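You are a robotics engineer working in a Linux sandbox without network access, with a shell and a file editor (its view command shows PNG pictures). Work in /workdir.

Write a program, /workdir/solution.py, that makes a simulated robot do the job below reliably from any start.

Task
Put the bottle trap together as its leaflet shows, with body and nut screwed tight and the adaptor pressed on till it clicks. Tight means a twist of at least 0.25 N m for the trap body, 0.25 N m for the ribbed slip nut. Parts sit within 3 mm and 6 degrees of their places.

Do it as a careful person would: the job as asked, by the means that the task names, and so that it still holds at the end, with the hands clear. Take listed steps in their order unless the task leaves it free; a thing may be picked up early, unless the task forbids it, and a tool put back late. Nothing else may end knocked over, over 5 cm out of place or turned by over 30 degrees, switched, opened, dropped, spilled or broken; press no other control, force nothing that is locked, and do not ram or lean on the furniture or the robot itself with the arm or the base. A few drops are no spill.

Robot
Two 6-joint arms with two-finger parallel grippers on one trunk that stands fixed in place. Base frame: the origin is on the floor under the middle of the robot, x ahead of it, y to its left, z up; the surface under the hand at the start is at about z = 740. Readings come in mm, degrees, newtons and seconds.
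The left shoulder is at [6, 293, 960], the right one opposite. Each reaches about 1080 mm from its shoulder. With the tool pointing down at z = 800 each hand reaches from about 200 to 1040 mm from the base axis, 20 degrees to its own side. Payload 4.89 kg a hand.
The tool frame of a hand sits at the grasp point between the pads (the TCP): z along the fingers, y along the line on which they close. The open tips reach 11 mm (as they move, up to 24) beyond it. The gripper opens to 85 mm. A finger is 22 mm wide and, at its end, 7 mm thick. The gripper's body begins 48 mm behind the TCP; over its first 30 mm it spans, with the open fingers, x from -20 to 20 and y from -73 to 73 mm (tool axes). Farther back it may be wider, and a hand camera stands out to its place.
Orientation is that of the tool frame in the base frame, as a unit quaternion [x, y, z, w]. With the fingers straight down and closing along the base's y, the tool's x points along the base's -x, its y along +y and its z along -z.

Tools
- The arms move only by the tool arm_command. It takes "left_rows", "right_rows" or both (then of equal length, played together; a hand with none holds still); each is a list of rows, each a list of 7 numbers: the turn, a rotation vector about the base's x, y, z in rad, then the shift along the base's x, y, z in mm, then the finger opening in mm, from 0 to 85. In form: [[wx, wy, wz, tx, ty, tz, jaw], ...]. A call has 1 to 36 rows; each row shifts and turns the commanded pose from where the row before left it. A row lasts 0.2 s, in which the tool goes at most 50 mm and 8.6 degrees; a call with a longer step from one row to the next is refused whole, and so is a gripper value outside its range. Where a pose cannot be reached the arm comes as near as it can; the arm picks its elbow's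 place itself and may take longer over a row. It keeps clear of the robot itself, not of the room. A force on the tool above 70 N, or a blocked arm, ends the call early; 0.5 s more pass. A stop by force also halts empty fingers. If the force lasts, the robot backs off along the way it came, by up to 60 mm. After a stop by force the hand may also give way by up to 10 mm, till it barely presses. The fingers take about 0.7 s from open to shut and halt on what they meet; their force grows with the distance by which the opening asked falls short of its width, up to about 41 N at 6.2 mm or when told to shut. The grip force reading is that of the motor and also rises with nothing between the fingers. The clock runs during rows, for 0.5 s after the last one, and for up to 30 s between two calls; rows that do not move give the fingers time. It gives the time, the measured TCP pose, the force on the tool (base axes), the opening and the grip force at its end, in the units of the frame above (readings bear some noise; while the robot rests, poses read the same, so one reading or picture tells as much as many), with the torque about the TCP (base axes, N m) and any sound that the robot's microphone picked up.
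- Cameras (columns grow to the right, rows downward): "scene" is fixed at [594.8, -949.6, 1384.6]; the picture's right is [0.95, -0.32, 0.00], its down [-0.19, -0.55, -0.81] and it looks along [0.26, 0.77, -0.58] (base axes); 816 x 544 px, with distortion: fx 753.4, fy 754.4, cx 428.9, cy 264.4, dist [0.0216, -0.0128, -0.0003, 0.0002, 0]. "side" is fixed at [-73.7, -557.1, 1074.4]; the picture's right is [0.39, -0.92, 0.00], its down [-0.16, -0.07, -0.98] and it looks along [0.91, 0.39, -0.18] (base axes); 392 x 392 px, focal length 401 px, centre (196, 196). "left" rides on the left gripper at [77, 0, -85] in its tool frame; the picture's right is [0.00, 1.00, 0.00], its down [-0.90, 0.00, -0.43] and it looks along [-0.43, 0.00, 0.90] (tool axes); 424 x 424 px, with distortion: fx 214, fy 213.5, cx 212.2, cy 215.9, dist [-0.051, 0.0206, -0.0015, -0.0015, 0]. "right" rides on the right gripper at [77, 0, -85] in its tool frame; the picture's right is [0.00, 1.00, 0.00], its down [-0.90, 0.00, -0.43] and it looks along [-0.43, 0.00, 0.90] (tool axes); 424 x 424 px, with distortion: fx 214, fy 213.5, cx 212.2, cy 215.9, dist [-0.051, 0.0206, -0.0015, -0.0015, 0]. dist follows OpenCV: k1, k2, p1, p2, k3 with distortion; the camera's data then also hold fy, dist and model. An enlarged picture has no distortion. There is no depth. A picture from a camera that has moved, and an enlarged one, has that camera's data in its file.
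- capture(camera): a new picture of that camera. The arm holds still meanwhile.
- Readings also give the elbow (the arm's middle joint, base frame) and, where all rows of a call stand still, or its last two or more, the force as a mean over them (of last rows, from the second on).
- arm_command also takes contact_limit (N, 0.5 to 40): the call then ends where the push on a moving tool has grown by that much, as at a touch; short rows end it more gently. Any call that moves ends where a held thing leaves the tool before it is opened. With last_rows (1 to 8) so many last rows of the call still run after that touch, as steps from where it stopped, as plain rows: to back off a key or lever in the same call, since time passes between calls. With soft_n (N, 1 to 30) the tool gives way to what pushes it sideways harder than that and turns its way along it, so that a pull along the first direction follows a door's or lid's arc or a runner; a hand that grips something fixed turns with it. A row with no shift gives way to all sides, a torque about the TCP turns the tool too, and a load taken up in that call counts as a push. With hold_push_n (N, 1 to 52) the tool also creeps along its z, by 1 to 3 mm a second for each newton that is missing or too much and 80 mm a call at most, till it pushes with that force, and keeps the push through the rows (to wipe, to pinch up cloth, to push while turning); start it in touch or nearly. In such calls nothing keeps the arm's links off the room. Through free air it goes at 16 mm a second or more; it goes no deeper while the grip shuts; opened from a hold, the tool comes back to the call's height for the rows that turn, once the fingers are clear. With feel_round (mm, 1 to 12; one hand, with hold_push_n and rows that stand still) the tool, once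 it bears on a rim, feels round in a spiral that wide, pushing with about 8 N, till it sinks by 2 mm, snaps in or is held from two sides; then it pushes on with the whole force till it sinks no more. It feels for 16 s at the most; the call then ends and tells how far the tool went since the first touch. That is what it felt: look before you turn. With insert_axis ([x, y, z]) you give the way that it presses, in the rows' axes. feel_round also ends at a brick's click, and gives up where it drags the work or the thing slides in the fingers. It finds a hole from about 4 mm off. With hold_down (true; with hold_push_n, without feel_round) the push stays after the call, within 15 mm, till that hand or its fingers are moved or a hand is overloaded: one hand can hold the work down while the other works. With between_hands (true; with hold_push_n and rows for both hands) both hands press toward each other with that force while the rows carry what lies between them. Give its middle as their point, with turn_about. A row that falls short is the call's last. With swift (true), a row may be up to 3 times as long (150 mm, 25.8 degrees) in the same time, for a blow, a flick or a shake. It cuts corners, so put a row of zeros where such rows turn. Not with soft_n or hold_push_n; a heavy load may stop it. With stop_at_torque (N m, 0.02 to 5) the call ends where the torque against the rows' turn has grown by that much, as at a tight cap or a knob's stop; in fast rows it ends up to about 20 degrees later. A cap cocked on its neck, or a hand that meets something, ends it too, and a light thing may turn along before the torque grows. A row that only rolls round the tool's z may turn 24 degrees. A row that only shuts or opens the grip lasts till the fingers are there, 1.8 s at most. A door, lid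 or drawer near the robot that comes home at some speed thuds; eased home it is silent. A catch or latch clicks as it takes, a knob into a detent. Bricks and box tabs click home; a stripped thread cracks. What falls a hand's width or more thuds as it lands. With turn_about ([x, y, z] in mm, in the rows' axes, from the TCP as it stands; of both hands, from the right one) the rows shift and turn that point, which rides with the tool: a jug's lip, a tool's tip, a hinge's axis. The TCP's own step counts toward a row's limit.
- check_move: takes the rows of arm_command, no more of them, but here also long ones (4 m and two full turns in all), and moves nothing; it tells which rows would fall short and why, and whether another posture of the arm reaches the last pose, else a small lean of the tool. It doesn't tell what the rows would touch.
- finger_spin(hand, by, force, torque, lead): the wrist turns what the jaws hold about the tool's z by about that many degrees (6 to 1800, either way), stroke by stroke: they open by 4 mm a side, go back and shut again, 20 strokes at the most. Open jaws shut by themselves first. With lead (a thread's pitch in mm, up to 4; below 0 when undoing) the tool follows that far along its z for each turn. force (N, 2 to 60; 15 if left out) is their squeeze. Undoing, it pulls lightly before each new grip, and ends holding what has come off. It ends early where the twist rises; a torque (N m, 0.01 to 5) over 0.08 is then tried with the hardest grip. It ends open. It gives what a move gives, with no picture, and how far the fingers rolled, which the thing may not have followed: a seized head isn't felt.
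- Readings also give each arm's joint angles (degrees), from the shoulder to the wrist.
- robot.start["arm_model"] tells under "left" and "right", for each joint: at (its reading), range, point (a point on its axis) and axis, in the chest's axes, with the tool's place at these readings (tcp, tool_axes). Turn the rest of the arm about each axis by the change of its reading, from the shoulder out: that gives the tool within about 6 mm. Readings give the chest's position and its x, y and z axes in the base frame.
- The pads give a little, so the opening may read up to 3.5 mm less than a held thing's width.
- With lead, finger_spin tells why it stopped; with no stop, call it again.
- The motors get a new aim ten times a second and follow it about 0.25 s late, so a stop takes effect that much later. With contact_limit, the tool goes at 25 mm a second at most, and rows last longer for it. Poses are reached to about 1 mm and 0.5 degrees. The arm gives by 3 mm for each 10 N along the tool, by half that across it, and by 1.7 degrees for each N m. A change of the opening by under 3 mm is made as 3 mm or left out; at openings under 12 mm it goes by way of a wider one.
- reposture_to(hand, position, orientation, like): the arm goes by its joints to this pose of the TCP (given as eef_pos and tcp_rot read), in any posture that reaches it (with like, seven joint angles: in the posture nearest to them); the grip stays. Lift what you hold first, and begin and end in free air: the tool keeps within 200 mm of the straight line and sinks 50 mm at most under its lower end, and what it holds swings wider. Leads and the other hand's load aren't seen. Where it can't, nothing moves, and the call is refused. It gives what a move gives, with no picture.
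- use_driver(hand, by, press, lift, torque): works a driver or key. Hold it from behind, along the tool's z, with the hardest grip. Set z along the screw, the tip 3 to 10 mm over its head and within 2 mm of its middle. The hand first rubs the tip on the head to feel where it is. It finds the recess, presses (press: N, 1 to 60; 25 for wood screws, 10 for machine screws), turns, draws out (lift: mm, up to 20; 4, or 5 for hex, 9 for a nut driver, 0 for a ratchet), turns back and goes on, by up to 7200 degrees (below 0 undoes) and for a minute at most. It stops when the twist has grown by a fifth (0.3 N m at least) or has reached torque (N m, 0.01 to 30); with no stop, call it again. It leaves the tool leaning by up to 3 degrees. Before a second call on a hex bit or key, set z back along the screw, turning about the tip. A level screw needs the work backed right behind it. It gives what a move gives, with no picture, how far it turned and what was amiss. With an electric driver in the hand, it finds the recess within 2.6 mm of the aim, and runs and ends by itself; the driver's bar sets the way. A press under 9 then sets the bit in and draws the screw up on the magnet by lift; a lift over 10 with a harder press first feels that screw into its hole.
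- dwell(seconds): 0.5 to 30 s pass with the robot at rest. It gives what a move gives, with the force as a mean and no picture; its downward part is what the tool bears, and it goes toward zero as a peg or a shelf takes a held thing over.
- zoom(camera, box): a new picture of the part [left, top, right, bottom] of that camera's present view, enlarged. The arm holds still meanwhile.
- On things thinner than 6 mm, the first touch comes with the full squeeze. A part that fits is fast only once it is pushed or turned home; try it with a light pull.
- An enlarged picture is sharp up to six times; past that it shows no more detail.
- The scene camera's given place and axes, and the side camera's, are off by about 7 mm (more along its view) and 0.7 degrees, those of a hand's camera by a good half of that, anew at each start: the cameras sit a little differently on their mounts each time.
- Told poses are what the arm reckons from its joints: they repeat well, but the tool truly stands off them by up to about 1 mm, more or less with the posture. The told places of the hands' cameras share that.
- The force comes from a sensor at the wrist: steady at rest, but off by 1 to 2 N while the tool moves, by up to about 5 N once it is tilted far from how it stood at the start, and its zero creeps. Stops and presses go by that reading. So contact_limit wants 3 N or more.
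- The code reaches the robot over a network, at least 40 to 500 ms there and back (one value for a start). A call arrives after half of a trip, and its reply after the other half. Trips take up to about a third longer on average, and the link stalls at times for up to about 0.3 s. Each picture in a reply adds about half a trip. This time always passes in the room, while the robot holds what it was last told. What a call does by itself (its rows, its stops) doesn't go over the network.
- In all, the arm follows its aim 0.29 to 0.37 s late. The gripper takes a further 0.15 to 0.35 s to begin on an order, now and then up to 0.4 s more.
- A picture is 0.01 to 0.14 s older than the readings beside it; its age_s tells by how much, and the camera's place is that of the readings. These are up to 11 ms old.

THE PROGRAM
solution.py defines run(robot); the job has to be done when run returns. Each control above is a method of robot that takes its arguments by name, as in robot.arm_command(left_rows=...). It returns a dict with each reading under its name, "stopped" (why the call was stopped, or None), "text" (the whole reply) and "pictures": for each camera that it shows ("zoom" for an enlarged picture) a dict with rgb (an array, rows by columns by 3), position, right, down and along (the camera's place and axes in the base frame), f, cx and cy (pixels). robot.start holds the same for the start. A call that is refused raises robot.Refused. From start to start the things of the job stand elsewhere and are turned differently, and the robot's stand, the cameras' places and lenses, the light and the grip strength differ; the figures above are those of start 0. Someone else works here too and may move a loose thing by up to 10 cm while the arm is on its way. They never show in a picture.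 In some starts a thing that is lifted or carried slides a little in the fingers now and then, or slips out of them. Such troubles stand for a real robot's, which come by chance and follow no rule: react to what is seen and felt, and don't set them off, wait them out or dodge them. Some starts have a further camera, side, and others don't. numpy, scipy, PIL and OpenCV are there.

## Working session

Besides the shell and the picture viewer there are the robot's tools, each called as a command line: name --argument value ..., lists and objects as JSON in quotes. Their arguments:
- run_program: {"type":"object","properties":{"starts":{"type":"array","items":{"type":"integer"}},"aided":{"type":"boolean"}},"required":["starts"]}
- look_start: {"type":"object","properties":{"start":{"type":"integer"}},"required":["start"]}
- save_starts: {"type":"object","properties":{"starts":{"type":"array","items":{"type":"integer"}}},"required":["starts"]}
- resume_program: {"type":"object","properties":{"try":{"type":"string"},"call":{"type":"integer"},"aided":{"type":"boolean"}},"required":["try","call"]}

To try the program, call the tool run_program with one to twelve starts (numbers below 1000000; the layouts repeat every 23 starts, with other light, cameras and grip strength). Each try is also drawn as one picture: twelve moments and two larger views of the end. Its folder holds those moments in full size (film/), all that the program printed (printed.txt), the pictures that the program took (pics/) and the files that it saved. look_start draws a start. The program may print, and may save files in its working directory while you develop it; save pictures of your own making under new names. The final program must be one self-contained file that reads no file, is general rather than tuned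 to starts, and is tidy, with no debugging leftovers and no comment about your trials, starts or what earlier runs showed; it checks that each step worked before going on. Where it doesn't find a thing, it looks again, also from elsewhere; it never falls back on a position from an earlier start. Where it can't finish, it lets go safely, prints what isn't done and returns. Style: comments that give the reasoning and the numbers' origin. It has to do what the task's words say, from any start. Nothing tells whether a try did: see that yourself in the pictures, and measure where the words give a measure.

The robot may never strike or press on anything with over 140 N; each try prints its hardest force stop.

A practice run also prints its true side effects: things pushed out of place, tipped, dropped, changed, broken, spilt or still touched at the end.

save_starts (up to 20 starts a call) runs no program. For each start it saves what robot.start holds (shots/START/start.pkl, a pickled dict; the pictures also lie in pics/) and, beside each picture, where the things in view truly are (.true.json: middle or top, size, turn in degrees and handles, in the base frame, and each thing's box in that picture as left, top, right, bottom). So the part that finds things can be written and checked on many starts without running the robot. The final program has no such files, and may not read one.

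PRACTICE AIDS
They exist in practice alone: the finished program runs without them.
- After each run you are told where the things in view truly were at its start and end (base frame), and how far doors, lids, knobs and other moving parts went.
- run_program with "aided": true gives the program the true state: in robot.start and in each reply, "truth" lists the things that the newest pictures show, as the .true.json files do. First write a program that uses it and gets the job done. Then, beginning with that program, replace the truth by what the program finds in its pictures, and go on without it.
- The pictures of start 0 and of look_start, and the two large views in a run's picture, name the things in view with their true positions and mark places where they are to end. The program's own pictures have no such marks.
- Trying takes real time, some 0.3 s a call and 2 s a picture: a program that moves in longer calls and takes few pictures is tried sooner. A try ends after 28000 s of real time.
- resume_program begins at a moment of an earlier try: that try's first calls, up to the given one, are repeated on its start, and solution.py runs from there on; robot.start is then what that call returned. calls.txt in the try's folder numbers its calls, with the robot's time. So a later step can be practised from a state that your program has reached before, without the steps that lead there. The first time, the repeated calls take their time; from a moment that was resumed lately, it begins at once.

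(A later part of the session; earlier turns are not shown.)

```bash
cd /workdir; cat $(ls -d runs/* | tail -1)/log.txt | cut -c1-260
```

```text
survey [('nut', 3, 0.45), ('body', 3, 0.41), ('tube', 3, 0.4), ('bowl', 3, 0.36), ('washer', 3, 0.36), ('seal', 3, 0.31), ('sieve', 3, 0.33), ('adaptor', 3, 0.22)]
mount [-0.12 5.55 4.56 0.35 -0.29 -0.1 ] 6.71 [-18.4 32.87 21.2 36.37 -11.03 21.26 -27.75 -24.26 20.14]
picked sieve [ 0.08 -0.03 -0.17] lean 0.01 roll -120.49 | #18 t54 z820.9 F[-0.8, 0.1, 0.5] Tz0.02 g16.8/29  
 trap (0.30 0.36 1.00 [-4.37 -6.11 -0.45]) v1
 rim bowl 0.37 [-0.04 0.05 55.88] 0.04 v2
 held sieve merit 0.58 0.62 0.80 moved [-0.11 0.17 0.19] axis [0.48 0.17] v3
 held sieve merit 0.58 0.61 0.79 moved [-0.04 -0.06 0.21] axis [0.43 0.22] v4
 miss [ 0.07 -0.47 -2.35] 0.12
 miss [0.37 0.73 0.85] 0.12
 miss [-0.03 -0.27 -0.15] 0.12
put sieve proud -2.27 [0.78 0.22 1.73] | #28 t71 z828.9 F[-0.5, -0.3, -0.1] Tz0.02 g16.8/28  
after sieve {bowl [797, -414] y-71.0 t0 [740, 796]} {sieve [797, -414] y115.0 t0 [744, 814]}
 table at -0.13
picked seal [ 0.37 -0.39 0.43] lean 0.02 roll -124.44 | #38 t87 z767.6 F[-0.5, -0.9, -0.3] Tz0.02 g5.7/27  
 trap (0.15 0.32 1.00 [ 1.11 0.16 -0.23]) v5
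 rim bowl 0.32 [-0.06 0.11 55.9 ] 0.12 v6
 held seal merit 0.37 0.59 0.55 moved [ 0.47 -0.6 -1.99] axis [1.05 2.45] v7
 held seal merit 0.39 0.61 0.55 moved [-0.04 -0.06 -0.15] axis [1.35 2.62] v8
 miss [ 0.24 -0.3 -2.29] 0.29
 miss [ 0.34 0. -0.69] 0.29
 miss [-0.36 0.5 0.31] 0.29
 miss [ 0.24 -0.2 0.31] 0.29
put seal proud -1.81 [-0.4 0.11 51.09] | #49 t103 z824.6 F[-0.9, -0.4, 0] Tz0.02 g5.7/26  
after seal {bowl [797, -414] y-71.0 t0 [740, 796]} {seal [797, -414] y22.0 t0 [774, 781]}
picked body [-0.15 0.03 -0.63] lean 0.07 roll -124.73 | #58 t118 z829.9 F[-0.8, -0.1, 0.3] Tz0.02 g39.9/29  
 trap (0.25 0.37 1.00 [-0.79 0.81 -1.06]) v9
 rim bowl 0.45 [-0.15 -0.2 55.81] 0.10 v10
 held body merit 0.24 0.62 0.85 moved [0.44 0.3 0.68] axis [ 0.1 -0.2] v11
 held body merit 0.47 0.59 0.86 moved [ 0.07 -0. -0.11] axis [ 0.1 -0.21] v12
 miss [-1.26 0.04 -1.86] 0.35
 miss [ 0.24 0.54 -0.76] 0.35
 miss [-0.16 -0.56 0.54] 0.35
 miss [ 0.34 0.54 -0.16] 0.35
put body proud -5.03 [-0.09 0.66 41.97] | #70 t136 z877.1 F[-1.3, 0, 1] Tz0.01 g39.6/28  the force on the tool chang 
touch 0.49 | #75 t147 z872.2 F[-1.6, -0.3, 0.7] Tz0.02 g44.1/1  the force on the tool chang 
 pressed | #76 t149 z871.7 F[-4.2, 0, 18.3] Tz0.02 g45.3/4  
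 turned 0.03 | #77 t152 z870.3 F[-2.2, 3.3, 16.7] Tz0.03 g45.3/4  
 turned -0.01 | #78 t156 z869.2 F[0.6, 0.3, 17] Tz-0.01 g44.7/3  
 up {bowl [797, -413] y-75.0 t0 [740, 796]} {body [793, -427] y-104.0 t0 [784, 864]}
touch -2.11 | #82 t163 z869.6 F[-1.1, -0.6, 2.2] Tz0.00 g43.5/0  
 pressed | #84 t168 z867.5 F[-7.7, -0.9, 54.9] Tz0.01 g51.9/18  
 turned 0.04 | #85 t171 z866.4 F[-1.4, 0.9, 51.8] Tz0.03 g51.6/17  
 turned 0.02 | #86 t174 z864.9 F[-3.9, 0.7, 52.2] Tz0.01 g51.6/17  
 up {bowl [798, -412] y-77.0 t0 [740, 796]} {body [804, -425] y-64.0 t0 [782, 862]}
touch -3.31 | #90 t182 z868.4 F[-0.7, 0, 0.2] Tz-0.01 g44.4/0  
 pressed | #92 t185 z866.3 F[-4.8, -0.8, 20.7] Tz0.01 g46.5/5  
 turned 0.08 | #93 t188 z865.5 F[-0.1, -1.7, 19.5] Tz0.06 g46.5/5  
 turned 0.10 | #94 t191 z865.3 F[-1.9, 0.3, 22.1] Tz0.08 g46.8/5  
 up {bowl [798, -411] y59.0 t0 [740, 796]} {body [811, -417] y-23.0 t0 [781, 861]}
touch -2.81 | #98 t199 z868.9 F[-0.4, -0.3, -0.8] Tz-0.01 g43.5/0  
 pressed | #100 t202 z864.6 F[-5, -1.4, 17.8] Tz-0.12 g45.9/4  
 turned 0.00 | #101 t205 z854.1 F[-1.3, -0.1, 0.4] Tz0.00 g43.5/0  
 turned 0.01 | #102 t208 z853.6 F[-1, -0.1, 0.4] Tz0.01 g44.1/0  
 up {bowl [779, -385] y-142.0 t90 [738, 802]} {body [757, -335] y38.0 t90 [728, 805]}
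touch -3.21 | #106 t216 z868.5 F[-0.9, 0.4, -0.6] Tz0.01 g44.1/0  
 pressed | #110 t227 z761.8 F[-6.5, 1.8, 21] Tz-0.02 g45.6/4  
 turned 0.27 | #111 t230 z761.7 F[1.5, -2.8, 17.3] Tz0.27 g45.3/3  
 turned 0.27 | #112 t233 z761.5 F[-1.3, -4.9, 17.9] Tz0.27 g45.6/3  
 turned 0.28 | #113 t236 z761.2 F[-2.4, -3.4, 18] Tz0.28 g46.5/4  
 up {bowl [754, -376] y-169.0 t90 [738, 802]} {body [758, -322] y11.0 t90 [728, 805]}
after body {bowl [754, -376] y-169.0 t90 [738, 802]} {body [758, -322] y11.0 t90 [728, 805]}
SETBACK the arm has no clear way | #118 t240 z868.9 F[-0.9, -0.2, 0] Tz0.00 g44.1/0   {tube [876, -376] y-144.0 t0 [740, 830]}
 gone trap (0.01 0.06)
SETBACK something has been moved | #122 t246 z880.2 F[-0.5, -0.2, 0.4] Tz0.01 g48.0/0   {tube [876, -376] y-144.0 t0 [740, 830]}
 seeking ['trap']
 seeking ['trap']
 seeking ['trap']
 seeking ['trap']
 seeking ['trap']
 seeking ['trap']
 seeking ['trap']
 seeking ['trap']
 seeking ['trap']
 seeking ['trap']
 seeking ['trap']
 seeking ['trap']
SETBACK the trap is nowhere to be seen | #147 t345 z980.0 F[-1.5, -0.7, 0] Tz0.00 g84.9/0   {tube [876, -376] y-144.0 t0 [740, 830]}
 seeking ['trap']
 seeking ['trap']
 seeking ['trap']
 seeking ['trap']
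 seeking ['trap']
 seeking ['trap']
 seeking ['trap']
 seeking ['trap']
 seeking ['trap']
 seeking ['trap']
 seeking ['trap']
 seeking ['trap']
SETBACK the trap is nowhere to be seen | #172 t445 z980.3 F[-1.3, 0, 0.5] Tz0.00 g84.9/0   {tube [876, -376] y-144.0 t0 [740, 830]}
 seeking ['trap']
 seeking ['trap']
 seeking ['trap']
 seeking ['trap']
 seeking ['trap']
 seeking ['trap']
cpu 141.54
```

```bash
cd /workdir && ls dev dev/src runs && cat dev/src/00_head.py dev/src/20_shapes.py
```

```text
dev:
St.pkl
V.pkl
ba.py
ba2.py
build.sh
common.py
det.pkl
devlog.py
exp1.py
geofit.py
lg.sh
lib.py
m1.png
m2.png
mini.py
mont.py
ov0.png
ov1.png
ov2.png
ov3.png
overview.py
rect.py
shapes_old.py
show.py
src
t_box.py
t_cal.py
t_det.py
t_det2.py
t_mat.py
t_out.py
t_plan.py
t_v.py
tri.py

dev/src:
00_head.py
20_shapes.py
30_vision.py
35_arm.py
40_room.py
60_job.py
70_assembly.py

runs:
002_start1
004_start12
005_start10
006_start10
007_start10
008_start10
009_start10
010_start10
011_start10
012_start10
013_start10
014_start10
015_start10
015_start2
015_start9
016_start10
"""Put the bottle trap together as its leaflet shows.

Lengths are in mm, forces in N, twists in N m; angles are in degrees unless they are
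rotation vectors.
"""

import cv2
import numpy as np
from scipy.optimize import least_squares
from scipy.spatial.transform import Rotation

TABLE = 740.0
UP = np.array([0.0, 0.0, 1.0])


class Setback(Exception):
    """A step went wrong in a way that a fresh look and another attempt may mend."""


# ---------------------------------------------------------------------------
# Geometry
# ---------------------------------------------------------------------------

def length(v):
    return np.linalg.norm(v, axis=-1)


def unit(v):
    return v / (length(v)[..., None] + 1e-12)


def heading(v):
    return np.degrees(np.arctan2(v[1], v[0]))


def angle(a, b):
    return np.degrees(np.arctan2(length(np.cross(a, b)), np.dot(a, b)))


def rotation(vector):
    return cv2.Rodrigues(np.array(vector, float))[0]


def about(axis, degrees):
    return rotation(np.radians(degrees) * np.eye(3)["xyz".index(axis)])


def swing(a, b):
    """The least rotation that takes direction a to direction b."""
    axis = np.cross(a, b)
    if length(axis) < 1e-9:
        axis = np.cross(a, np.eye(3)[np.abs(a).argmin()])
    return rotation(np.radians(angle(a, b)) * unit(axis))


def grid(*ticks):
    return np.stack(np.meshgrid(*ticks, indexing="ij"), axis=-1).reshape(-1, len(ticks)).astype(float)


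def span(half, step):
    return step * np.arange(-int(half / step), int(half / step) + 1)


class Frame:
    """A rigid placement, with origin p and the axes as the columns of R."""

    def __init__(self, p=(0, 0, 0), R=np.eye(3)):
        self.p, self.R = np.array(p, float), R
        self.x, self.y, self.z = R.T

    def out(self, points):
        return np.asarray(points) @ self.R.T + self.p

    def into(self, points):
        return (np.asarray(points) - self.p) @ self.R

    def inverse(self):
        return Frame(-self.p @ self.R, self.R.T)

    def __matmul__(self, other):
        return Frame(self.out(other.p), self.R @ other.R)

    def __add__(self, shift):
        return Frame(self.p + shift, self.R)

    def at(self, height):
        return self.p + height * self.z

    @property
    def tilt(self):
        return angle(self.z, UP)


# ---------------------------------------------------------------------------
# The parts as solids of revolution
# ---------------------------------------------------------------------------

class Shape:
    """A solid of revolution, given by its cross-section as (radius, height) corners.

    The corners run from the foot up the outside and down the inside.
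    """

    def __init__(self, colour, *corners):
        self.colour = colour
        self.a = np.array(corners, float)
        self.b = np.roll(self.a, -1, axis=0)
        self.radius, self.height = self.a.max(axis=0)

    def outline(self, eye, spacing):
        """Points and tangents of all that can show as an edge: corner circles and flanks."""
        points, tangents = [], []
        far, facing = np.hypot(eye[0], eye[1]) + 1e-9, np.arctan2(eye[1], eye[0])
        for (r, z), (r2, z2) in zip(self.a, self.b):
            if r > 0:
                t = facing + np.linspace(0, 2 * np.pi, max(8, int(2 * np.pi * r / spacing)), endpoint=False)
                points.append(np.stack([r * np.cos(t), r * np.sin(t), z + 0 * t], axis=1))
                tangents.append(np.stack([-np.sin(t), np.cos(t), 0 * t], axis=1))
            if abs(z2 - z) < 2 or r + r2 == 0:
                continue
            # A flank shows where the line of sight grazes it.
            graze = (r + (r2 - r) * (eye[2] - z) / (z2 - z)) / far
            if abs(graze) < 1:
                count = int(np.ceil(abs(z2 - z) / spacing))
                share = (np.arange(count)[:, None] + 0.5) / count
                for t in facing + np.arccos(graze) * np.array([-1, 1]):
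                    run = np.array([(r2 - r) * np.cos(t), (r2 - r) * np.sin(t), z2 - z])
                    points.append([r * np.cos(t), r * np.sin(t), z] + share * run)
                    tangents.append(np.tile(unit(run), (count, 1)))
        return np.vstack(points), np.vstack(tangents)

    def skin(self, spacing, least=0.0):
        """Points spread over the surface; with least, only on faces that wide and off their edges."""
        points = []
        for a, b in zip(self.a, self.b):
            count = int(np.ceil(length(b - a) / spacing)) * (length(b - a) >= least)
            for r, z in a + (np.arange(count)[:, None] + 0.5 * (least > 0)) / max(count, 1) * (b - a):
                t = np.linspace(0, 2 * np.pi, int(2 * np.pi * r / spacing) + 1, endpoint=False)
                points.append(np.stack([r * np.cos(t), r * np.sin(t), z + 0 * t], axis=1))
        return np.vstack(points)

    def hides(self, points, eye):
        """Which of the points have this solid between them and the eye."""
        d = unit(eye - points)
        d[np.abs(d[:, 2]) < 1e-6, 2] = 1e-6
        px, py, pz, dx, dy, dz = (v[:, None] for v in (*points.T, *d.T))
        rise = self.b[:, 1] - self.a[:, 1]
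        rise = np.where(np.abs(rise) < 1e-3, 1e-3, rise)
        slope = (self.b[:, 0] - self.a[:, 0]) / rise
        # Each side of the section sweeps a cone, which a ray meets at the roots of a quadratic.
        r0, dr = self.a[:, 0] + slope * (pz - self.a[:, 1]), slope * dz
        a, b, c = dx * dx + dy * dy - dr * dr + 1e-12, px * dx + py * dy - r0 * dr, px * px + py * py - r0 * r0
        square = b * b - a * c
        root = np.sqrt(np.maximum(square, 0))
        hit = np.zeros(len(points), bool)
        for t in ((-b - root) / a, (-b + root) / a):
            share = (pz + t * dz - self.a[:, 1]) / rise
            hit |= ((square > 0) & (t > 0.2) & (share >= 0) & (share <= 1)).any(axis=1)
        return hit


class Solid:
    """A part, or several parts joined: shapes, each with its placement."""

    def __init__(self, name, *pieces):
        self.name = name
        self.pieces = [piece if isinstance(piece, tuple) else (piece, Frame()) for piece in pieces]
        self.radius = self.pieces[0][0].radius
        skin = np.vstack([place.out(shape.skin(3.0)) for shape, place in self.pieces])
        self.height = skin[:, 2].max()
        self.reach = length(skin[:, :2]).max()
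        upright = [(shape, place) for shape, place in self.pieces if place.tilt < 1]
        self.core = self if len(upright) == len(self.pieces) else Solid(name, *upright)
        self.skin = skin[np.unique(np.round(skin / 7.0), axis=0, return_index=True)[1]]

    def hides(self, points, eye):
        return np.any([shape.hides(place.into(points), place.into(eye)) for shape, place in self.pieces], axis=0)

    def edges(self, frame, eye, spacing):
        """Points and tangents of the edges that show to an eye, with the solid placed at frame."""
        eye = frame.into(eye)
        lines = [(place, *shape.outline(place.into(eye), spacing)) for shape, place in self.pieces]
        points = np.vstack([place.out(p) for place, p, _ in lines])
        tangents = np.vstack([t @ place.R.T for place, _, t in lines])
        shown = ~self.hides(points, eye)
        return frame.out(points[shown]), tangents[shown] @ frame.R.T


# Cross-sections measured in enlarged pictures of the parts, to about 0.2 mm.
BOWL = Solid("bowl", Shape(
    "white", (0, 0), (26, 0.5), (26, 30.3), (30, 30.3), (30, 33.8), (26, 33.8), (26, 55.2),
    (25.2, 56), (23.7, 56), (22.9, 55.2), (22.9, 4), (0, 4)))
SIEVE = Solid("sieve", Shape(
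    "green", (0, 0), (22.1, 0), (22.1, 17.4), (19.3, 17.4), (19.3, 3.4), (5, 3.4), (5, 57),
    (8.5, 57), (8.5, 69), (7.5, 70), (0, 70)))
SEAL = Solid("seal", Shape(
    "black", (30, 0.5), (30, 6.2), (29.2, 7), (27.4, 7), (26.4, 6), (26.4, 0.8)))
BODY = Solid("body", Shape(
    "white", (26.5, 0), (30.3, 0), (30, 60), (27, 63), (20, 63), (20, 79.2), (19.2, 80),
    (17.7, 80), (16.5, 78.8), (16.5, 58), (13, 58), (13, 54.3), (26.5, 54.3)),
    (Shape("white", (13.2, 26), (16, 26), (16, 50.2), (18.9, 50.2), (18.9, 58.1), (13.2, 58.1)),
     Frame((0, 0, 37.8), about("y", 90))))
TUBE = Solid("tube", Shape(
    "grey", (13.4, 0), (16, 0), (16, 67.8), (16, 72.8), (16, 89), (15, 90), (13.4, 90)))
WASHER = Solid("washer", Shape(
    "blue", (19.8, 0.5), (19.8, 6.2), (19, 7), (17.4, 7), (16.35, 6), (16.35, 0.7)))
NUT = Solid("nut", Shape(
    "white", (20.5, 1), (24.8, 0.5), (24.8, 21.5), (23.3, 23), (16.5, 23), (16.5, 20), (20.5, 20)))
ADAPTOR = Solid("adaptor", Shape(
    "black", (16.8, 0.6), (20.25, 0.6), (20.25, 16), (24.7, 18.7), (24.7, 35.6), (24.3, 36),
    (20.8, 36), (20.8, 20.4), (13.6, 20.4), (13.6, 16.3), (16.3, 16.3)))
PARTS = [BOWL, SIEVE, SEAL, BODY, TUBE, WASHER, NUT, ADAPTOR]  # in the leaflet's order
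```

```bash
cd /workdir && cat dev/src/30_vision.py dev/src/35_arm.py
```

```text
# ---------------------------------------------------------------------------
# Seeing
# ---------------------------------------------------------------------------

class Picture:
    """An undistorted picture with the camera's placement and a test for what blocks its view."""

    def __init__(self, data, camera=None, blocked=None):
        self.camera = camera or Frame(data["position"], np.column_stack([data["right"], data["down"], data["along"]]))
        self.blocked = blocked or (lambda points: np.zeros(len(points), bool))
        self.f, self.centre = float(data["f"]), np.array([data["cx"], data["cy"]]) - 0.5
        rgb = np.asarray(data["rgb"], np.float32)
        if data.get("dist") is not None:
            lens, ideal = (np.array([[self.f, 0, self.centre[0]], [0, fy, self.centre[1]], [0, 0, 1]])
                           for fy in (data.get("fy", self.f), self.f))
            maps = cv2.initUndistortRectifyMap(
                lens, np.array(data["dist"], float), None, ideal, rgb.shape[1::-1], cv2.CV_32FC1)
            rgb = cv2.remap(rgb, *maps, cv2.INTER_CUBIC, borderMode=cv2.BORDER_REPLICATE)
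        # Logarithms make an edge in shadow count as much as one in full light; the 20 grey
        # levels keep the grain of dark places down.
        self.log = np.log(rgb.clip(0) + 20)
        self.size = np.array(rgb.shape[1::-1])
        self.slopes = {}

    def pixels(self, points):
        seen = self.camera.into(points)
        return self.centre + self.f * seen[..., :2] / np.maximum(seen[..., 2:], 1.0)

    def shows(self, points):
        pixels = self.pixels(points)
        return ((pixels > 1) & (pixels < self.size - 2)).all(axis=1) & ~self.blocked(points)

    def box(self, points):
        """The box round some points, with a margin, at the picture's aspect and within it."""
        pixels = self.pixels(points).clip(0, self.size)
        low, high = pixels.min(axis=0), pixels.max(axis=0)
        half = self.size / 2 * np.clip(((high - low + 20) / self.size).max(), 1 / 6, 1)
        middle = np.clip((low + high) / 2, half, self.size - half)
        return [int(round(v)) for v in (*(middle - half), *(middle + half))]

    def scale(self, point):
        """Pixels per mm at a point."""
        return self.f / max(self.camera.into(point)[2], 40.0)

    def slope(self, blur):
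        """The change to the right and downward per blur radius, for each colour."""
        blur = 1.25 ** round(np.log(max(blur, 0.8)) / np.log(1.25))
        if blur not in self.slopes:
            smooth = cv2.GaussianBlur(self.log, (0, 0), blur)
            dx, dy = (cv2.Sobel(smooth, -1, *order, scale=blur / 8) for order in ((1, 0), (0, 1)))
            xx, xy, yy = (dx * dx).sum(axis=2), (dx * dy).sum(axis=2), (dy * dy).sum(axis=2)
            size = np.sqrt(xx + yy) + 1e-9
            grain = float(np.percentile(size[::3, ::3], 35))
            # The direction as a doubled angle, so that it is alike for light on dark and dark on light.
            direction = (xx - yy + 2j * xy) / (size * (size + 0.04 + 2 * grain))
            direction[[0, -1], :] = direction[:, [0, -1]] = 0
            self.slopes[blur] = dx, dy, direction.astype(np.complex64), grain
        return self.slopes[blur]

    def trace(self, solid, frame, spacing):
        """A placed solid's edge points, with their pixels and their normals in the picture."""
        points, tangents = solid.edges(frame, self.camera.p, spacing)
        pixels = self.pixels(points)
        along = unit(self.pixels(points + 0.01 * tangents) - pixels)
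        return points, pixels, along[:, ::-1] * [-1, 1]


def sample(image, pixels):
    pixels = np.atleast_3d(pixels).reshape(len(pixels), -1, 2).astype(np.float32)
    return cv2.remap(image, pixels, None, cv2.INTER_CUBIC, borderMode=cv2.BORDER_REPLICATE)


def in_sight(picture, points, others):
    """Which points the picture shows, past the hand and past other placed solids."""
    shown = picture.shows(points)
    for solid, frame in others:
        middle = frame.at(solid.height / 2) - picture.camera.p
        near = shown & (length(np.cross(unit(points - picture.camera.p), middle)) < np.hypot(solid.reach, solid.height / 2))
        if near.any():
            shown[near] = ~solid.hides(frame.into(points[near]), frame.into(picture.camera.p))
    return shown


def resemblance(picture, solid, R, places, step):
    """How well the picture's edges follow the solid's, turned by R, at each of many places."""
    scores = np.zeros(len(places))
    # Within a tile of a third of its distance the solid shows much the same edges.
    tile = length(places.mean(axis=0) - picture.camera.p) / 3
    tiles = np.round((places - places.mean(axis=0)) / tile) @ [1, 100, 10000]
    for members in (np.flatnonzero(tiles == key) for key in np.unique(tiles)):
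        middle = Frame(places[members].mean(axis=0), R)
        if not picture.shows(places[members][::max(1, len(members) // 40)] + solid.height / 2 * middle.z).any():
            continue
        points, _, normals = picture.trace(solid, middle, 6.0)
        direction = picture.slope(0.5 * step * picture.scale(points.mean(axis=0)))[2]
        shifts = ((places[members] - middle.p) @ picture.camera.R).astype(np.float32)
        x, y, z = (a[:, None] + b for a, b in zip(shifts.T, picture.camera.into(points).astype(np.float32).T))
        zoom = np.float32(picture.f) / np.maximum(z, 1)
        column, row = ((v * zoom + np.float32(c + 0.5)).astype(np.int32).clip(0, int(n) - 1)
                       for v, c, n in zip((x, y), picture.centre, picture.size))
        expected = ((normals[:, 0] - 1j * normals[:, 1]) ** 2).astype(np.complex64)
        scores[members] = (direction.ravel()[row * int(picture.size[0]) + column] * expected).real.mean(axis=1)
    return scores


def candidates(picture, solid, turns, places, step, count):
    """The likeliest placements among the given turns and places, well apart from each other."""
    scores = np.array([resemblance(picture, solid, turn.R, places + turn.p, step) for turn in turns])
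    best, scores = scores.argmax(axis=0), scores.max(axis=0)
    found = []
    while len(found) < count and scores.max() > 0.05:
        k = scores.argmax()
        found.append(turns[best[k]] + places[k])
        scores[length(places - places[k]) < 4 * step] = 0
    return found


def colour_match(picture, solid, frame, others=()):
    """How much more of the solid's silhouette than of its surround has its colour (up to 1)."""
    pixels = picture.pixels(frame.out(solid.skin))
    cell = 1.5 * picture.scale(frame.at(solid.height / 2))
    low, high = np.clip([pixels.min(axis=0) - 5 * cell, pixels.max(axis=0) + 5 * cell], 0, picture.size - 1)
    ticks = [np.arange(a, b + cell, cell) for a, b in zip(low, high)]
    pixels = grid(*ticks)
    rays = unit(np.column_stack([(pixels - picture.centre) / picture.f, np.ones(len(pixels))]))
    far = length(frame.at(solid.height / 2) - picture.camera.p)
    inside = solid.hides(frame.into(picture.camera.out(2 * far * rays)), frame.into(picture.camera.p))
    near = cv2.dilate(inside.reshape(len(ticks[0]), -1).astype(np.uint8), np.ones((7, 7), np.uint8)).ravel() > 0
    near[near] = in_sight(picture, picture.camera.out(far * rays[near]), others)
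    inside = inside[near]
    if min(inside.sum(), (~inside).sum()) < 20:
        return 0.0
    red, green, blue = sample(picture.log, pixels[near])[:, 0].T
    # The parts are neutral, blue or deep green, on a red mat and a pale green table.
    tint = green - (red + blue) / 2
    neutral = (green - red > -0.19) & (np.abs(tint) < 0.09)
    light = green - np.median(green[~inside])
    tests = {
        "white": neutral & (light > -0.3),
        "grey": neutral & (light > -0.7) & (light < 0.4),
        "black": (light < np.where(neutral, 0.1, -0.4)) & (tint < 0.2) & (blue < red + 0.1),
        "green": tint > 0.27,
        "blue": (blue > red) & (blue > green)}
    like = np.any([tests[shape.colour] for shape, _ in solid.pieces], axis=0)
    return like[inside].mean() * (1 - like[~inside].mean())


class Sighting:
    """A solid's placement, refined from a guess till its edges lie on the picture's.

    play says how far it may be from the guess: three shifts and three turns, in its own
    axes and about the point of its axis at the height pivot. The merit is the share of its
    edges that the picture bears out, times the match of its colour.
    """

    SEEDS = np.vstack([np.zeros(6), np.random.default_rng(0).normal(size=(80, 6))])

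    def __init__(self, picture, solid, guess, play, others=(), pivot=0.0, reaches=(3.0, 1.2, 0.5)):
        self.picture, self.solid, self.frame, self.others = picture, solid, guess, others
        self.support = self.merit = 0.0
        stiffness = np.diag(1 / np.r_[play[:3], np.radians(play[3:])] ** 2)
        moved = np.zeros(6)
        for reach in reaches:
            points, pixels, normals = picture.trace(solid, self.frame, 2.5)
            shown = in_sight(picture, points, others)
            self.shown = shown.mean()
            if shown.sum() < 20:
                return
            points, pixels, normals = points[shown], pixels[shown], normals[shown]
            centre = self.frame.at(pivot)
            scale = picture.scale(points.mean(axis=0))
            motions = [*self.frame.R.T, *(np.cross(axis, points - centre) for axis in self.frame.R.T)]
            effect = np.stack([((picture.pixels(points + 1e-4 * m) - pixels) * normals).sum(axis=1) / 1e-4
                               for m in motions], axis=1)
            # Edges count as matched within the model's error, the pixels' and that of working linearly.
            tolerance = np.hypot(0.45, scale * (0.1 + 0.1 * reach))
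            change = self.best_change(pixels, normals, effect, max(reach * scale, 1.5), tolerance, stiffness, moved)
            moved += change
            R = self.frame.R @ rotation(change[3:])
            self.frame = Frame(centre + self.frame.R @ change[:3] - pivot * R[:, 2], R)
        # A few edges can match by chance, so what is mostly hidden counts for less.
        self.merit = self.support * colour_match(picture, solid, self.frame, others) * min(1.0, self.shown / 0.6)

    def nearest_edges(self, pixels, normals, offsets, blur):
        """For each offset along each normal: where the nearest edge is, and how clear (0 to 1)."""
        dx, dy, _, grain = self.picture.slope(blur)
        dx, dy = (sample(d, pixels[:, None] + offsets[:, None] * normals[:, None]) for d in (dx, dy))
        nx, ny = normals[:, None, :1], normals[:, None, 1:]
        across, along = length(dx * nx + dy * ny), length(dy * nx - dx * ny)
        before, after = np.roll(across, 1, axis=1), np.roll(across, -1, axis=1)
        peak = (across > before) & (across >= after) & (across > 2 * along) & (across > 2 * grain)
        peak[:, [0, -1]] = False
        place = offsets + 0.5 * (offsets[1] - offsets[0]) * (after - before) / (2 * across - before - after + 1e-9)
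        place = np.where(peak, place, 1e3)
        index = np.arange(len(offsets))
        left = np.maximum.accumulate(np.where(peak, index, 0), axis=1)
        right = np.minimum.accumulate(np.where(peak, index, index[-1])[:, ::-1], axis=1)[:, ::-1]
        rows = np.arange(len(pixels))[:, None]
        nearest = np.where(np.abs(place[rows, left] - offsets) < np.abs(place[rows, right] - offsets), left, right)
        clear = across ** 2 / (across ** 2 + (3 * grain + 0.003) ** 2)
        return place[rows, nearest], clear[rows, nearest]

    def best_change(self, pixels, normals, effect, reach, tolerance, stiffness, moved):
        """Chamfers put like edges 1 mm apart, so the match is run from many seeds and the best kept."""
        step = max(0.5, tolerance / 3)
        offsets = span(1.5 * reach + 2, step)
        edge, clear = self.nearest_edges(pixels, normals, offsets, 0.8 * tolerance)
        rows = np.arange(len(pixels))
        scatter = np.linalg.inv(effect.T @ effect * 12 / (len(pixels) * reach ** 2) + stiffness)
        changes = self.SEEDS @ np.linalg.cholesky(scatter).T
        # Neighbouring points share their errors: about ten count as one measurement.
        worth = 0.1 / tolerance ** 2
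        products = (effect[:, :, None] * effect[:, None, :]).reshape(-1, 36)
        for width in tolerance * np.array([3, 2, 2, 1.5, 1, 1, 1]):
            shifts = changes @ effect.T
            bins = np.rint((shifts - offsets[0]) / step).astype(int).clip(0, len(offsets) - 1)
            match = 1 / (1 + ((edge[rows, bins] - shifts) / width) ** 2)
            weights = worth * clear[rows, bins] * match ** 2
            normal = (weights @ products).reshape(-1, 6, 6)
            pull = (weights * edge[rows, bins]) @ effect - stiffness @ moved
            changes = np.linalg.solve(normal + stiffness, pull[..., None])[..., 0]
        support = (clear[rows, bins] * match).sum(axis=1)
        best = np.argmax(0.1 * support - ((changes + moved) ** 2 @ stiffness).sum(axis=1))
        self.support = support[best] / len(pixels)
        self.certainty = normal[best]
        return changes[best]


def search(picture, solid, places, play, others=(), turns=(Frame(),), count=20, step=2.0, pivot=0.0):
    """Sightings of a solid at the given places and turns, the most convincing first."""
    found = []
    for guess in candidates(picture, solid.core, turns, places, step, count):
        if count < 5 or colour_match(picture, solid.core, guess, others) > 0.15:
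            found.append(Sighting(picture, solid.core, guess, play, others, pivot))
    found.sort(key=lambda sighting: -sighting.merit)
    found = [a for k, a in enumerate(found) if all(length(a.frame.p - b.frame.p) > 20 for b in found[:k])][:3]
    if solid.core is not solid:
        # The round core was found first; the outlet may point any way from it.
        for k, core in enumerate(found):
            spins = [Frame(R=core.frame.R @ about("z", spin)) for spin in range(0, 360, 5)]
            scores = [resemblance(picture, solid, spin.R, core.frame.p[None], 3.0)[0] for spin in spins]
            found[k] = Sighting(picture, solid, spins[np.argmax(scores)] + core.frame.p, play, others, pivot)
    return sorted(found, key=lambda sighting: -sighting.merit)


# ---------------------------------------------------------------------------
# The arm
# ---------------------------------------------------------------------------

ROLL_LIMIT = 166.0  # the last joint's range is 175 either way
LIMB_RADIUS = 58.0  # of the joints' housings
STIFFNESS = 1.9  # N for each mm by which the aim lies beyond what the tool bears on


def tip_depth(gap):
    """How far the fingertips reach past the TCP: they swing on links 57 mm long."""
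    return 11 + 57.15 * (np.sqrt(1 - ((gap / 2 - 5) / 57.15) ** 2) - 0.755)


def hand_boxes(gap):
    """The hand as boxes in (x, |y|, z) of the tool frame: their low and high corners.

    The first three are the finger, then come the gripper's body, the wrist and the camera.
    """
    y, tip = gap / 2, tip_depth(gap)
    boxes = np.array([
        [(-11, y, tip - 5), (11, y + 9, tip)],
        [(-11, y, tip - 40), (11, y + 14.5, tip - 5)],
        [(-20, y, -48), (20, min(73, y + 42), tip - 38)],
        [(-20, -1, -78), (20, min(73, y + 56), -48)],
        [(-38, -1, -105), (38, 50, -67)],
        [(-66, -1, -190), (45, 45, -105)],
        [(35, -1, -128), (100, 16, -78)]], float)
    return boxes[:, 0], boxes[:, 1]


def hand_hides(points, eye, gap):
    """Which points (tool frame) the fingers or the gripper's body hide from the hand's camera."""
    low, high = (corners[:5, None] for corners in hand_boxes(gap))
    hidden = np.zeros(len(points), bool)
    for mirror in ([1, 1, 1], [1, -1, 1]):
        a, b = ((corner - eye * mirror) / ((points - eye) * mirror + 1e-9) for corner in (low - 0.8, high + 0.8))
        hidden |= (np.minimum(a, b).max(axis=2).clip(0) < np.maximum(a, b).min(axis=2).clip(None, 1)).any(axis=0)
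    return hidden


class Arm:
    """One arm: its kinematics, its moves and its camera."""

    def __init__(self, robot, side):
        self.robot, self.side, self.readings = robot, side, {}
        self.note(robot.start)
        self.opening = min(85.0, self.gap)
        model = robot.start["arm_model"][side]
        joints = np.vstack([model["point"], model["tcp"]]) + robot.start["chest position"]
        hinge = np.array(model["axis"][1])
        self.base = joints[0]
        # The shoulder, elbow and wrist lie in parallel planes, each offset from the base's axis.
        self.offsets = (joints[2:6] - self.base) @ hinge
        self.upper, self.fore = length(np.cross(joints[3:5] - joints[2:4], hinge))
        self.knuckle = length(np.cross(joints[7] - joints[5], self.pose.z))
        self.hand = (joints[7] - joints[5]) @ self.pose.z
        self.lens = Picture(robot.start["pictures"][side])
        self.mount = self.told_mount = self.pose.inverse() @ self.lens.camera

    def note(self, reply):
        prefix = self.side + "_"
        self.readings.update({key[len(prefix):]: value for key, value in reply.items() if key.startswith(prefix)})
        self.pose = Frame(self.readings["eef_pos"], Rotation.from_quat(self.readings["tcp_rot"]).as_matrix())
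        self.gap = self.readings["finger_gap"]
        self.push, self.twist = self.readings["force"][2], self.readings["wrist_torque"][2]
        return reply

    # Kinematics

    def plane(self, p, z):
        """For a TCP and tool axis: the wrist's centre, the hinge axis and the last link's direction."""
        wrist = p - self.hand * z
        out = wrist - self.base
        bearing = np.arctan2(out[1], out[0]) - np.arcsin(np.clip(self.offsets[3] / length(out[:2]), -1, 1))
        hinge = np.array([-np.sin(bearing), np.cos(bearing), 0])
        return wrist, hinge, unit(np.cross(z, hinge))

    def roll(self, pose):
        """The last joint's angle, anticlockwise as seen from behind the hand."""
        link = self.plane(pose.p, pose.z)[2]
        return heading([-link @ pose.x, -link @ pose.y])

    def posed(self, p, roll, z=-UP):
        link = self.plane(np.asarray(p, float), z)[2]
        return Frame(p, np.column_stack([-link, np.cross(link, z), z]) @ about("z", -roll))

    def limbs(self, pose):
        """Points along the arm's links, elbow up; None if the pose is out of reach."""
        wrist, hinge, link = self.plane(pose.p, pose.z)
        knuckle = wrist - self.knuckle * link
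        chord = knuckle - self.offsets[3] * hinge - self.base
        far = length(chord)
        # The last 8 mm of the reach take the elbow's last 16 degrees, where it steers badly.
        if not 200 < far < self.upper + self.fore - 8 or abs(self.roll(pose)) > ROLL_LIMIT + 3:
            return None
        along = (far ** 2 + self.upper ** 2 - self.fore ** 2) / (2 * far)
        elbow = (along * chord + np.sqrt(self.upper ** 2 - along ** 2) * np.cross(chord, hinge)) / far
        forearm = self.base + self.offsets[1] * hinge + np.linspace(elbow, chord, 6)
        return np.vstack([forearm, knuckle, wrist])

    def between(self, a, b, step=35.0, turn=7.5):
        """Poses from a to b. Going by the last joint's angle keeps off its end stop."""
        rolls, tilt = (self.roll(a), self.roll(b)), angle(a.z, b.z)
        count = max(1, int(np.ceil(max(length(b.p - a.p) / step, np.hypot(rolls[1] - rolls[0], tilt) / turn))))
        while True:
            poses = [a] + [self.posed(a.p + s * (b.p - a.p), rolls[0] + s * (rolls[1] - rolls[0]),
                                      rotation(np.radians(s * tilt) * unit(np.cross(a.z, b.z))) @ a.z)
                           for s in np.arange(1, count + 1) / count]
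            if min(np.sum(m.R * n.R) for m, n in zip(poses, poses[1:])) > 1 + 2 * np.cos(np.radians(turn + 0.5)):
                return poses[1:]
            count += 1 + count // 10

    # Moves

    def play(self, rows, **options):
        """Run rows of a turn and a shift; tells why they were stopped, if they were."""
        for k in range(0, len(rows), 36):
            batch = [[*map(float, row), float(self.opening)] for row in rows[k:k + 36]]
            self.reply = self.note(self.robot.arm_command(**{self.side + "_rows": batch}, **options))
            if self.reply["stopped"]:
                return self.reply["stopped"]
            if "out of reach" in self.reply["text"]:
                raise Setback("the arm could not reach a pose")
        return None

    def follow(self, poses, **options):
        poses = [self.pose, *poses]
        return self.play([np.r_[Rotation.from_matrix(b.R @ a.R.T).as_rotvec(), b.p - a.p]
                          for a, b in zip(poses, poses[1:] + poses[-1:])], **options)

    def move(self, *stations, step=35.0, turn=7.5):
        legs = zip([self.pose, *stations], stations)
        stopped = self.follow([pose for a, b in legs for pose in self.between(a, b, step, turn)])
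        if stopped:
            raise Setback(stopped)

    def feel(self, pose, step=4.0, limit=5.0):
        """Go toward a pose till something is touched; tells whether it was."""
        stopped = self.follow(self.between(self.pose, pose, step), contact_limit=limit)
        if stopped and "left the tool" in stopped:
            raise Setback(stopped)
        return bool(stopped)

    def shift(self, by, step=4.0):
        """Shift the arm's aim, which under a load lies beyond the measured pose."""
        count = int(length(by) / step) + 1
        return self.play([np.r_[0, 0, 0, by / count]] * count + [np.zeros(6)])

    def bear(self, force):
        """Press down, from touch, till the force reads so much."""
        for _ in range(4):
            if abs(force - self.push) < 2.0:
                return
            self.shift(-UP * (force - self.push) / STIFFNESS)

    def spin(self, degrees, step=22.0, sink=0.0, **options):
        """Turn about the vertical on the spot, anticlockwise from above, sinking meanwhile."""
        count = int(abs(degrees) / step) + 1
        return self.play([np.r_[0, 0, np.radians(degrees), 0, 0, -sink] / count] * count + [np.zeros(6)] * 2, **options)

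    def fingers(self, opening):
        self.opening = opening
        self.play(np.zeros((3, 6)))

    # The hand's camera

    def picture(self, points=None):
        """The camera's whole view, or an enlarged picture of the part that holds the points."""
        if points is None:
            reply = self.robot.capture(camera=self.side)
        else:
            self.lens.camera = self.pose @ self.mount
            reply = self.robot.zoom(camera=self.side, box=self.lens.box(points))
        return self.view(reply["pictures"][self.side if points is None else "zoom"], self.pose, self.gap)

    def view(self, data, pose, gap):
        return Picture(data, pose @ self.mount, lambda points: hand_hides(pose.into(points), self.mount.p, gap))

    def calibrate(self, groups):
        """Correct the camera's mount till each group of sightings shows one place on the table."""
        sightings = [(k, s) for k, group in enumerate(groups) for s in group]
        poses = [s.picture.camera @ self.mount.inverse() for _, s in sightings]
        # Besides each picture's own uncertainty, the arm's readings are good to 0.1 mm.
        scatters = [s.frame.R @ np.linalg.inv(s.certainty[:3, :3] + 1e-3 * np.eye(3)) @ s.frame.R.T
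                    + 0.1 ** 2 * np.eye(3) for _, s in sightings]
        weights = np.linalg.inv(np.linalg.cholesky(scatters))

        def mount(x):
            return self.mount @ Frame(x[:3], rotation(np.radians(x[3:6])))

        def misfit(x):
            errors = [weight @ ((pose @ mount(x)).out(s.picture.camera.into(s.frame.p)) - [*x[6 + 2 * k:8 + 2 * k], TABLE])
                      for (k, s), pose, weight in zip(sightings, poses, weights)]
            return np.r_[np.ravel(errors), x[:3] / 8.0, x[3:6] / 0.5]

        x = np.r_[np.zeros(6), np.ravel([group[0].frame.p[:2] for group in groups])]
        for loss in ("soft_l1", "cauchy"):
            x = least_squares(misfit, x, loss=loss).x
        self.mount = mount(x)
        LOG("mount", x[:6], np.median(np.abs(misfit(x))), misfit(x)[-15:-6])
```

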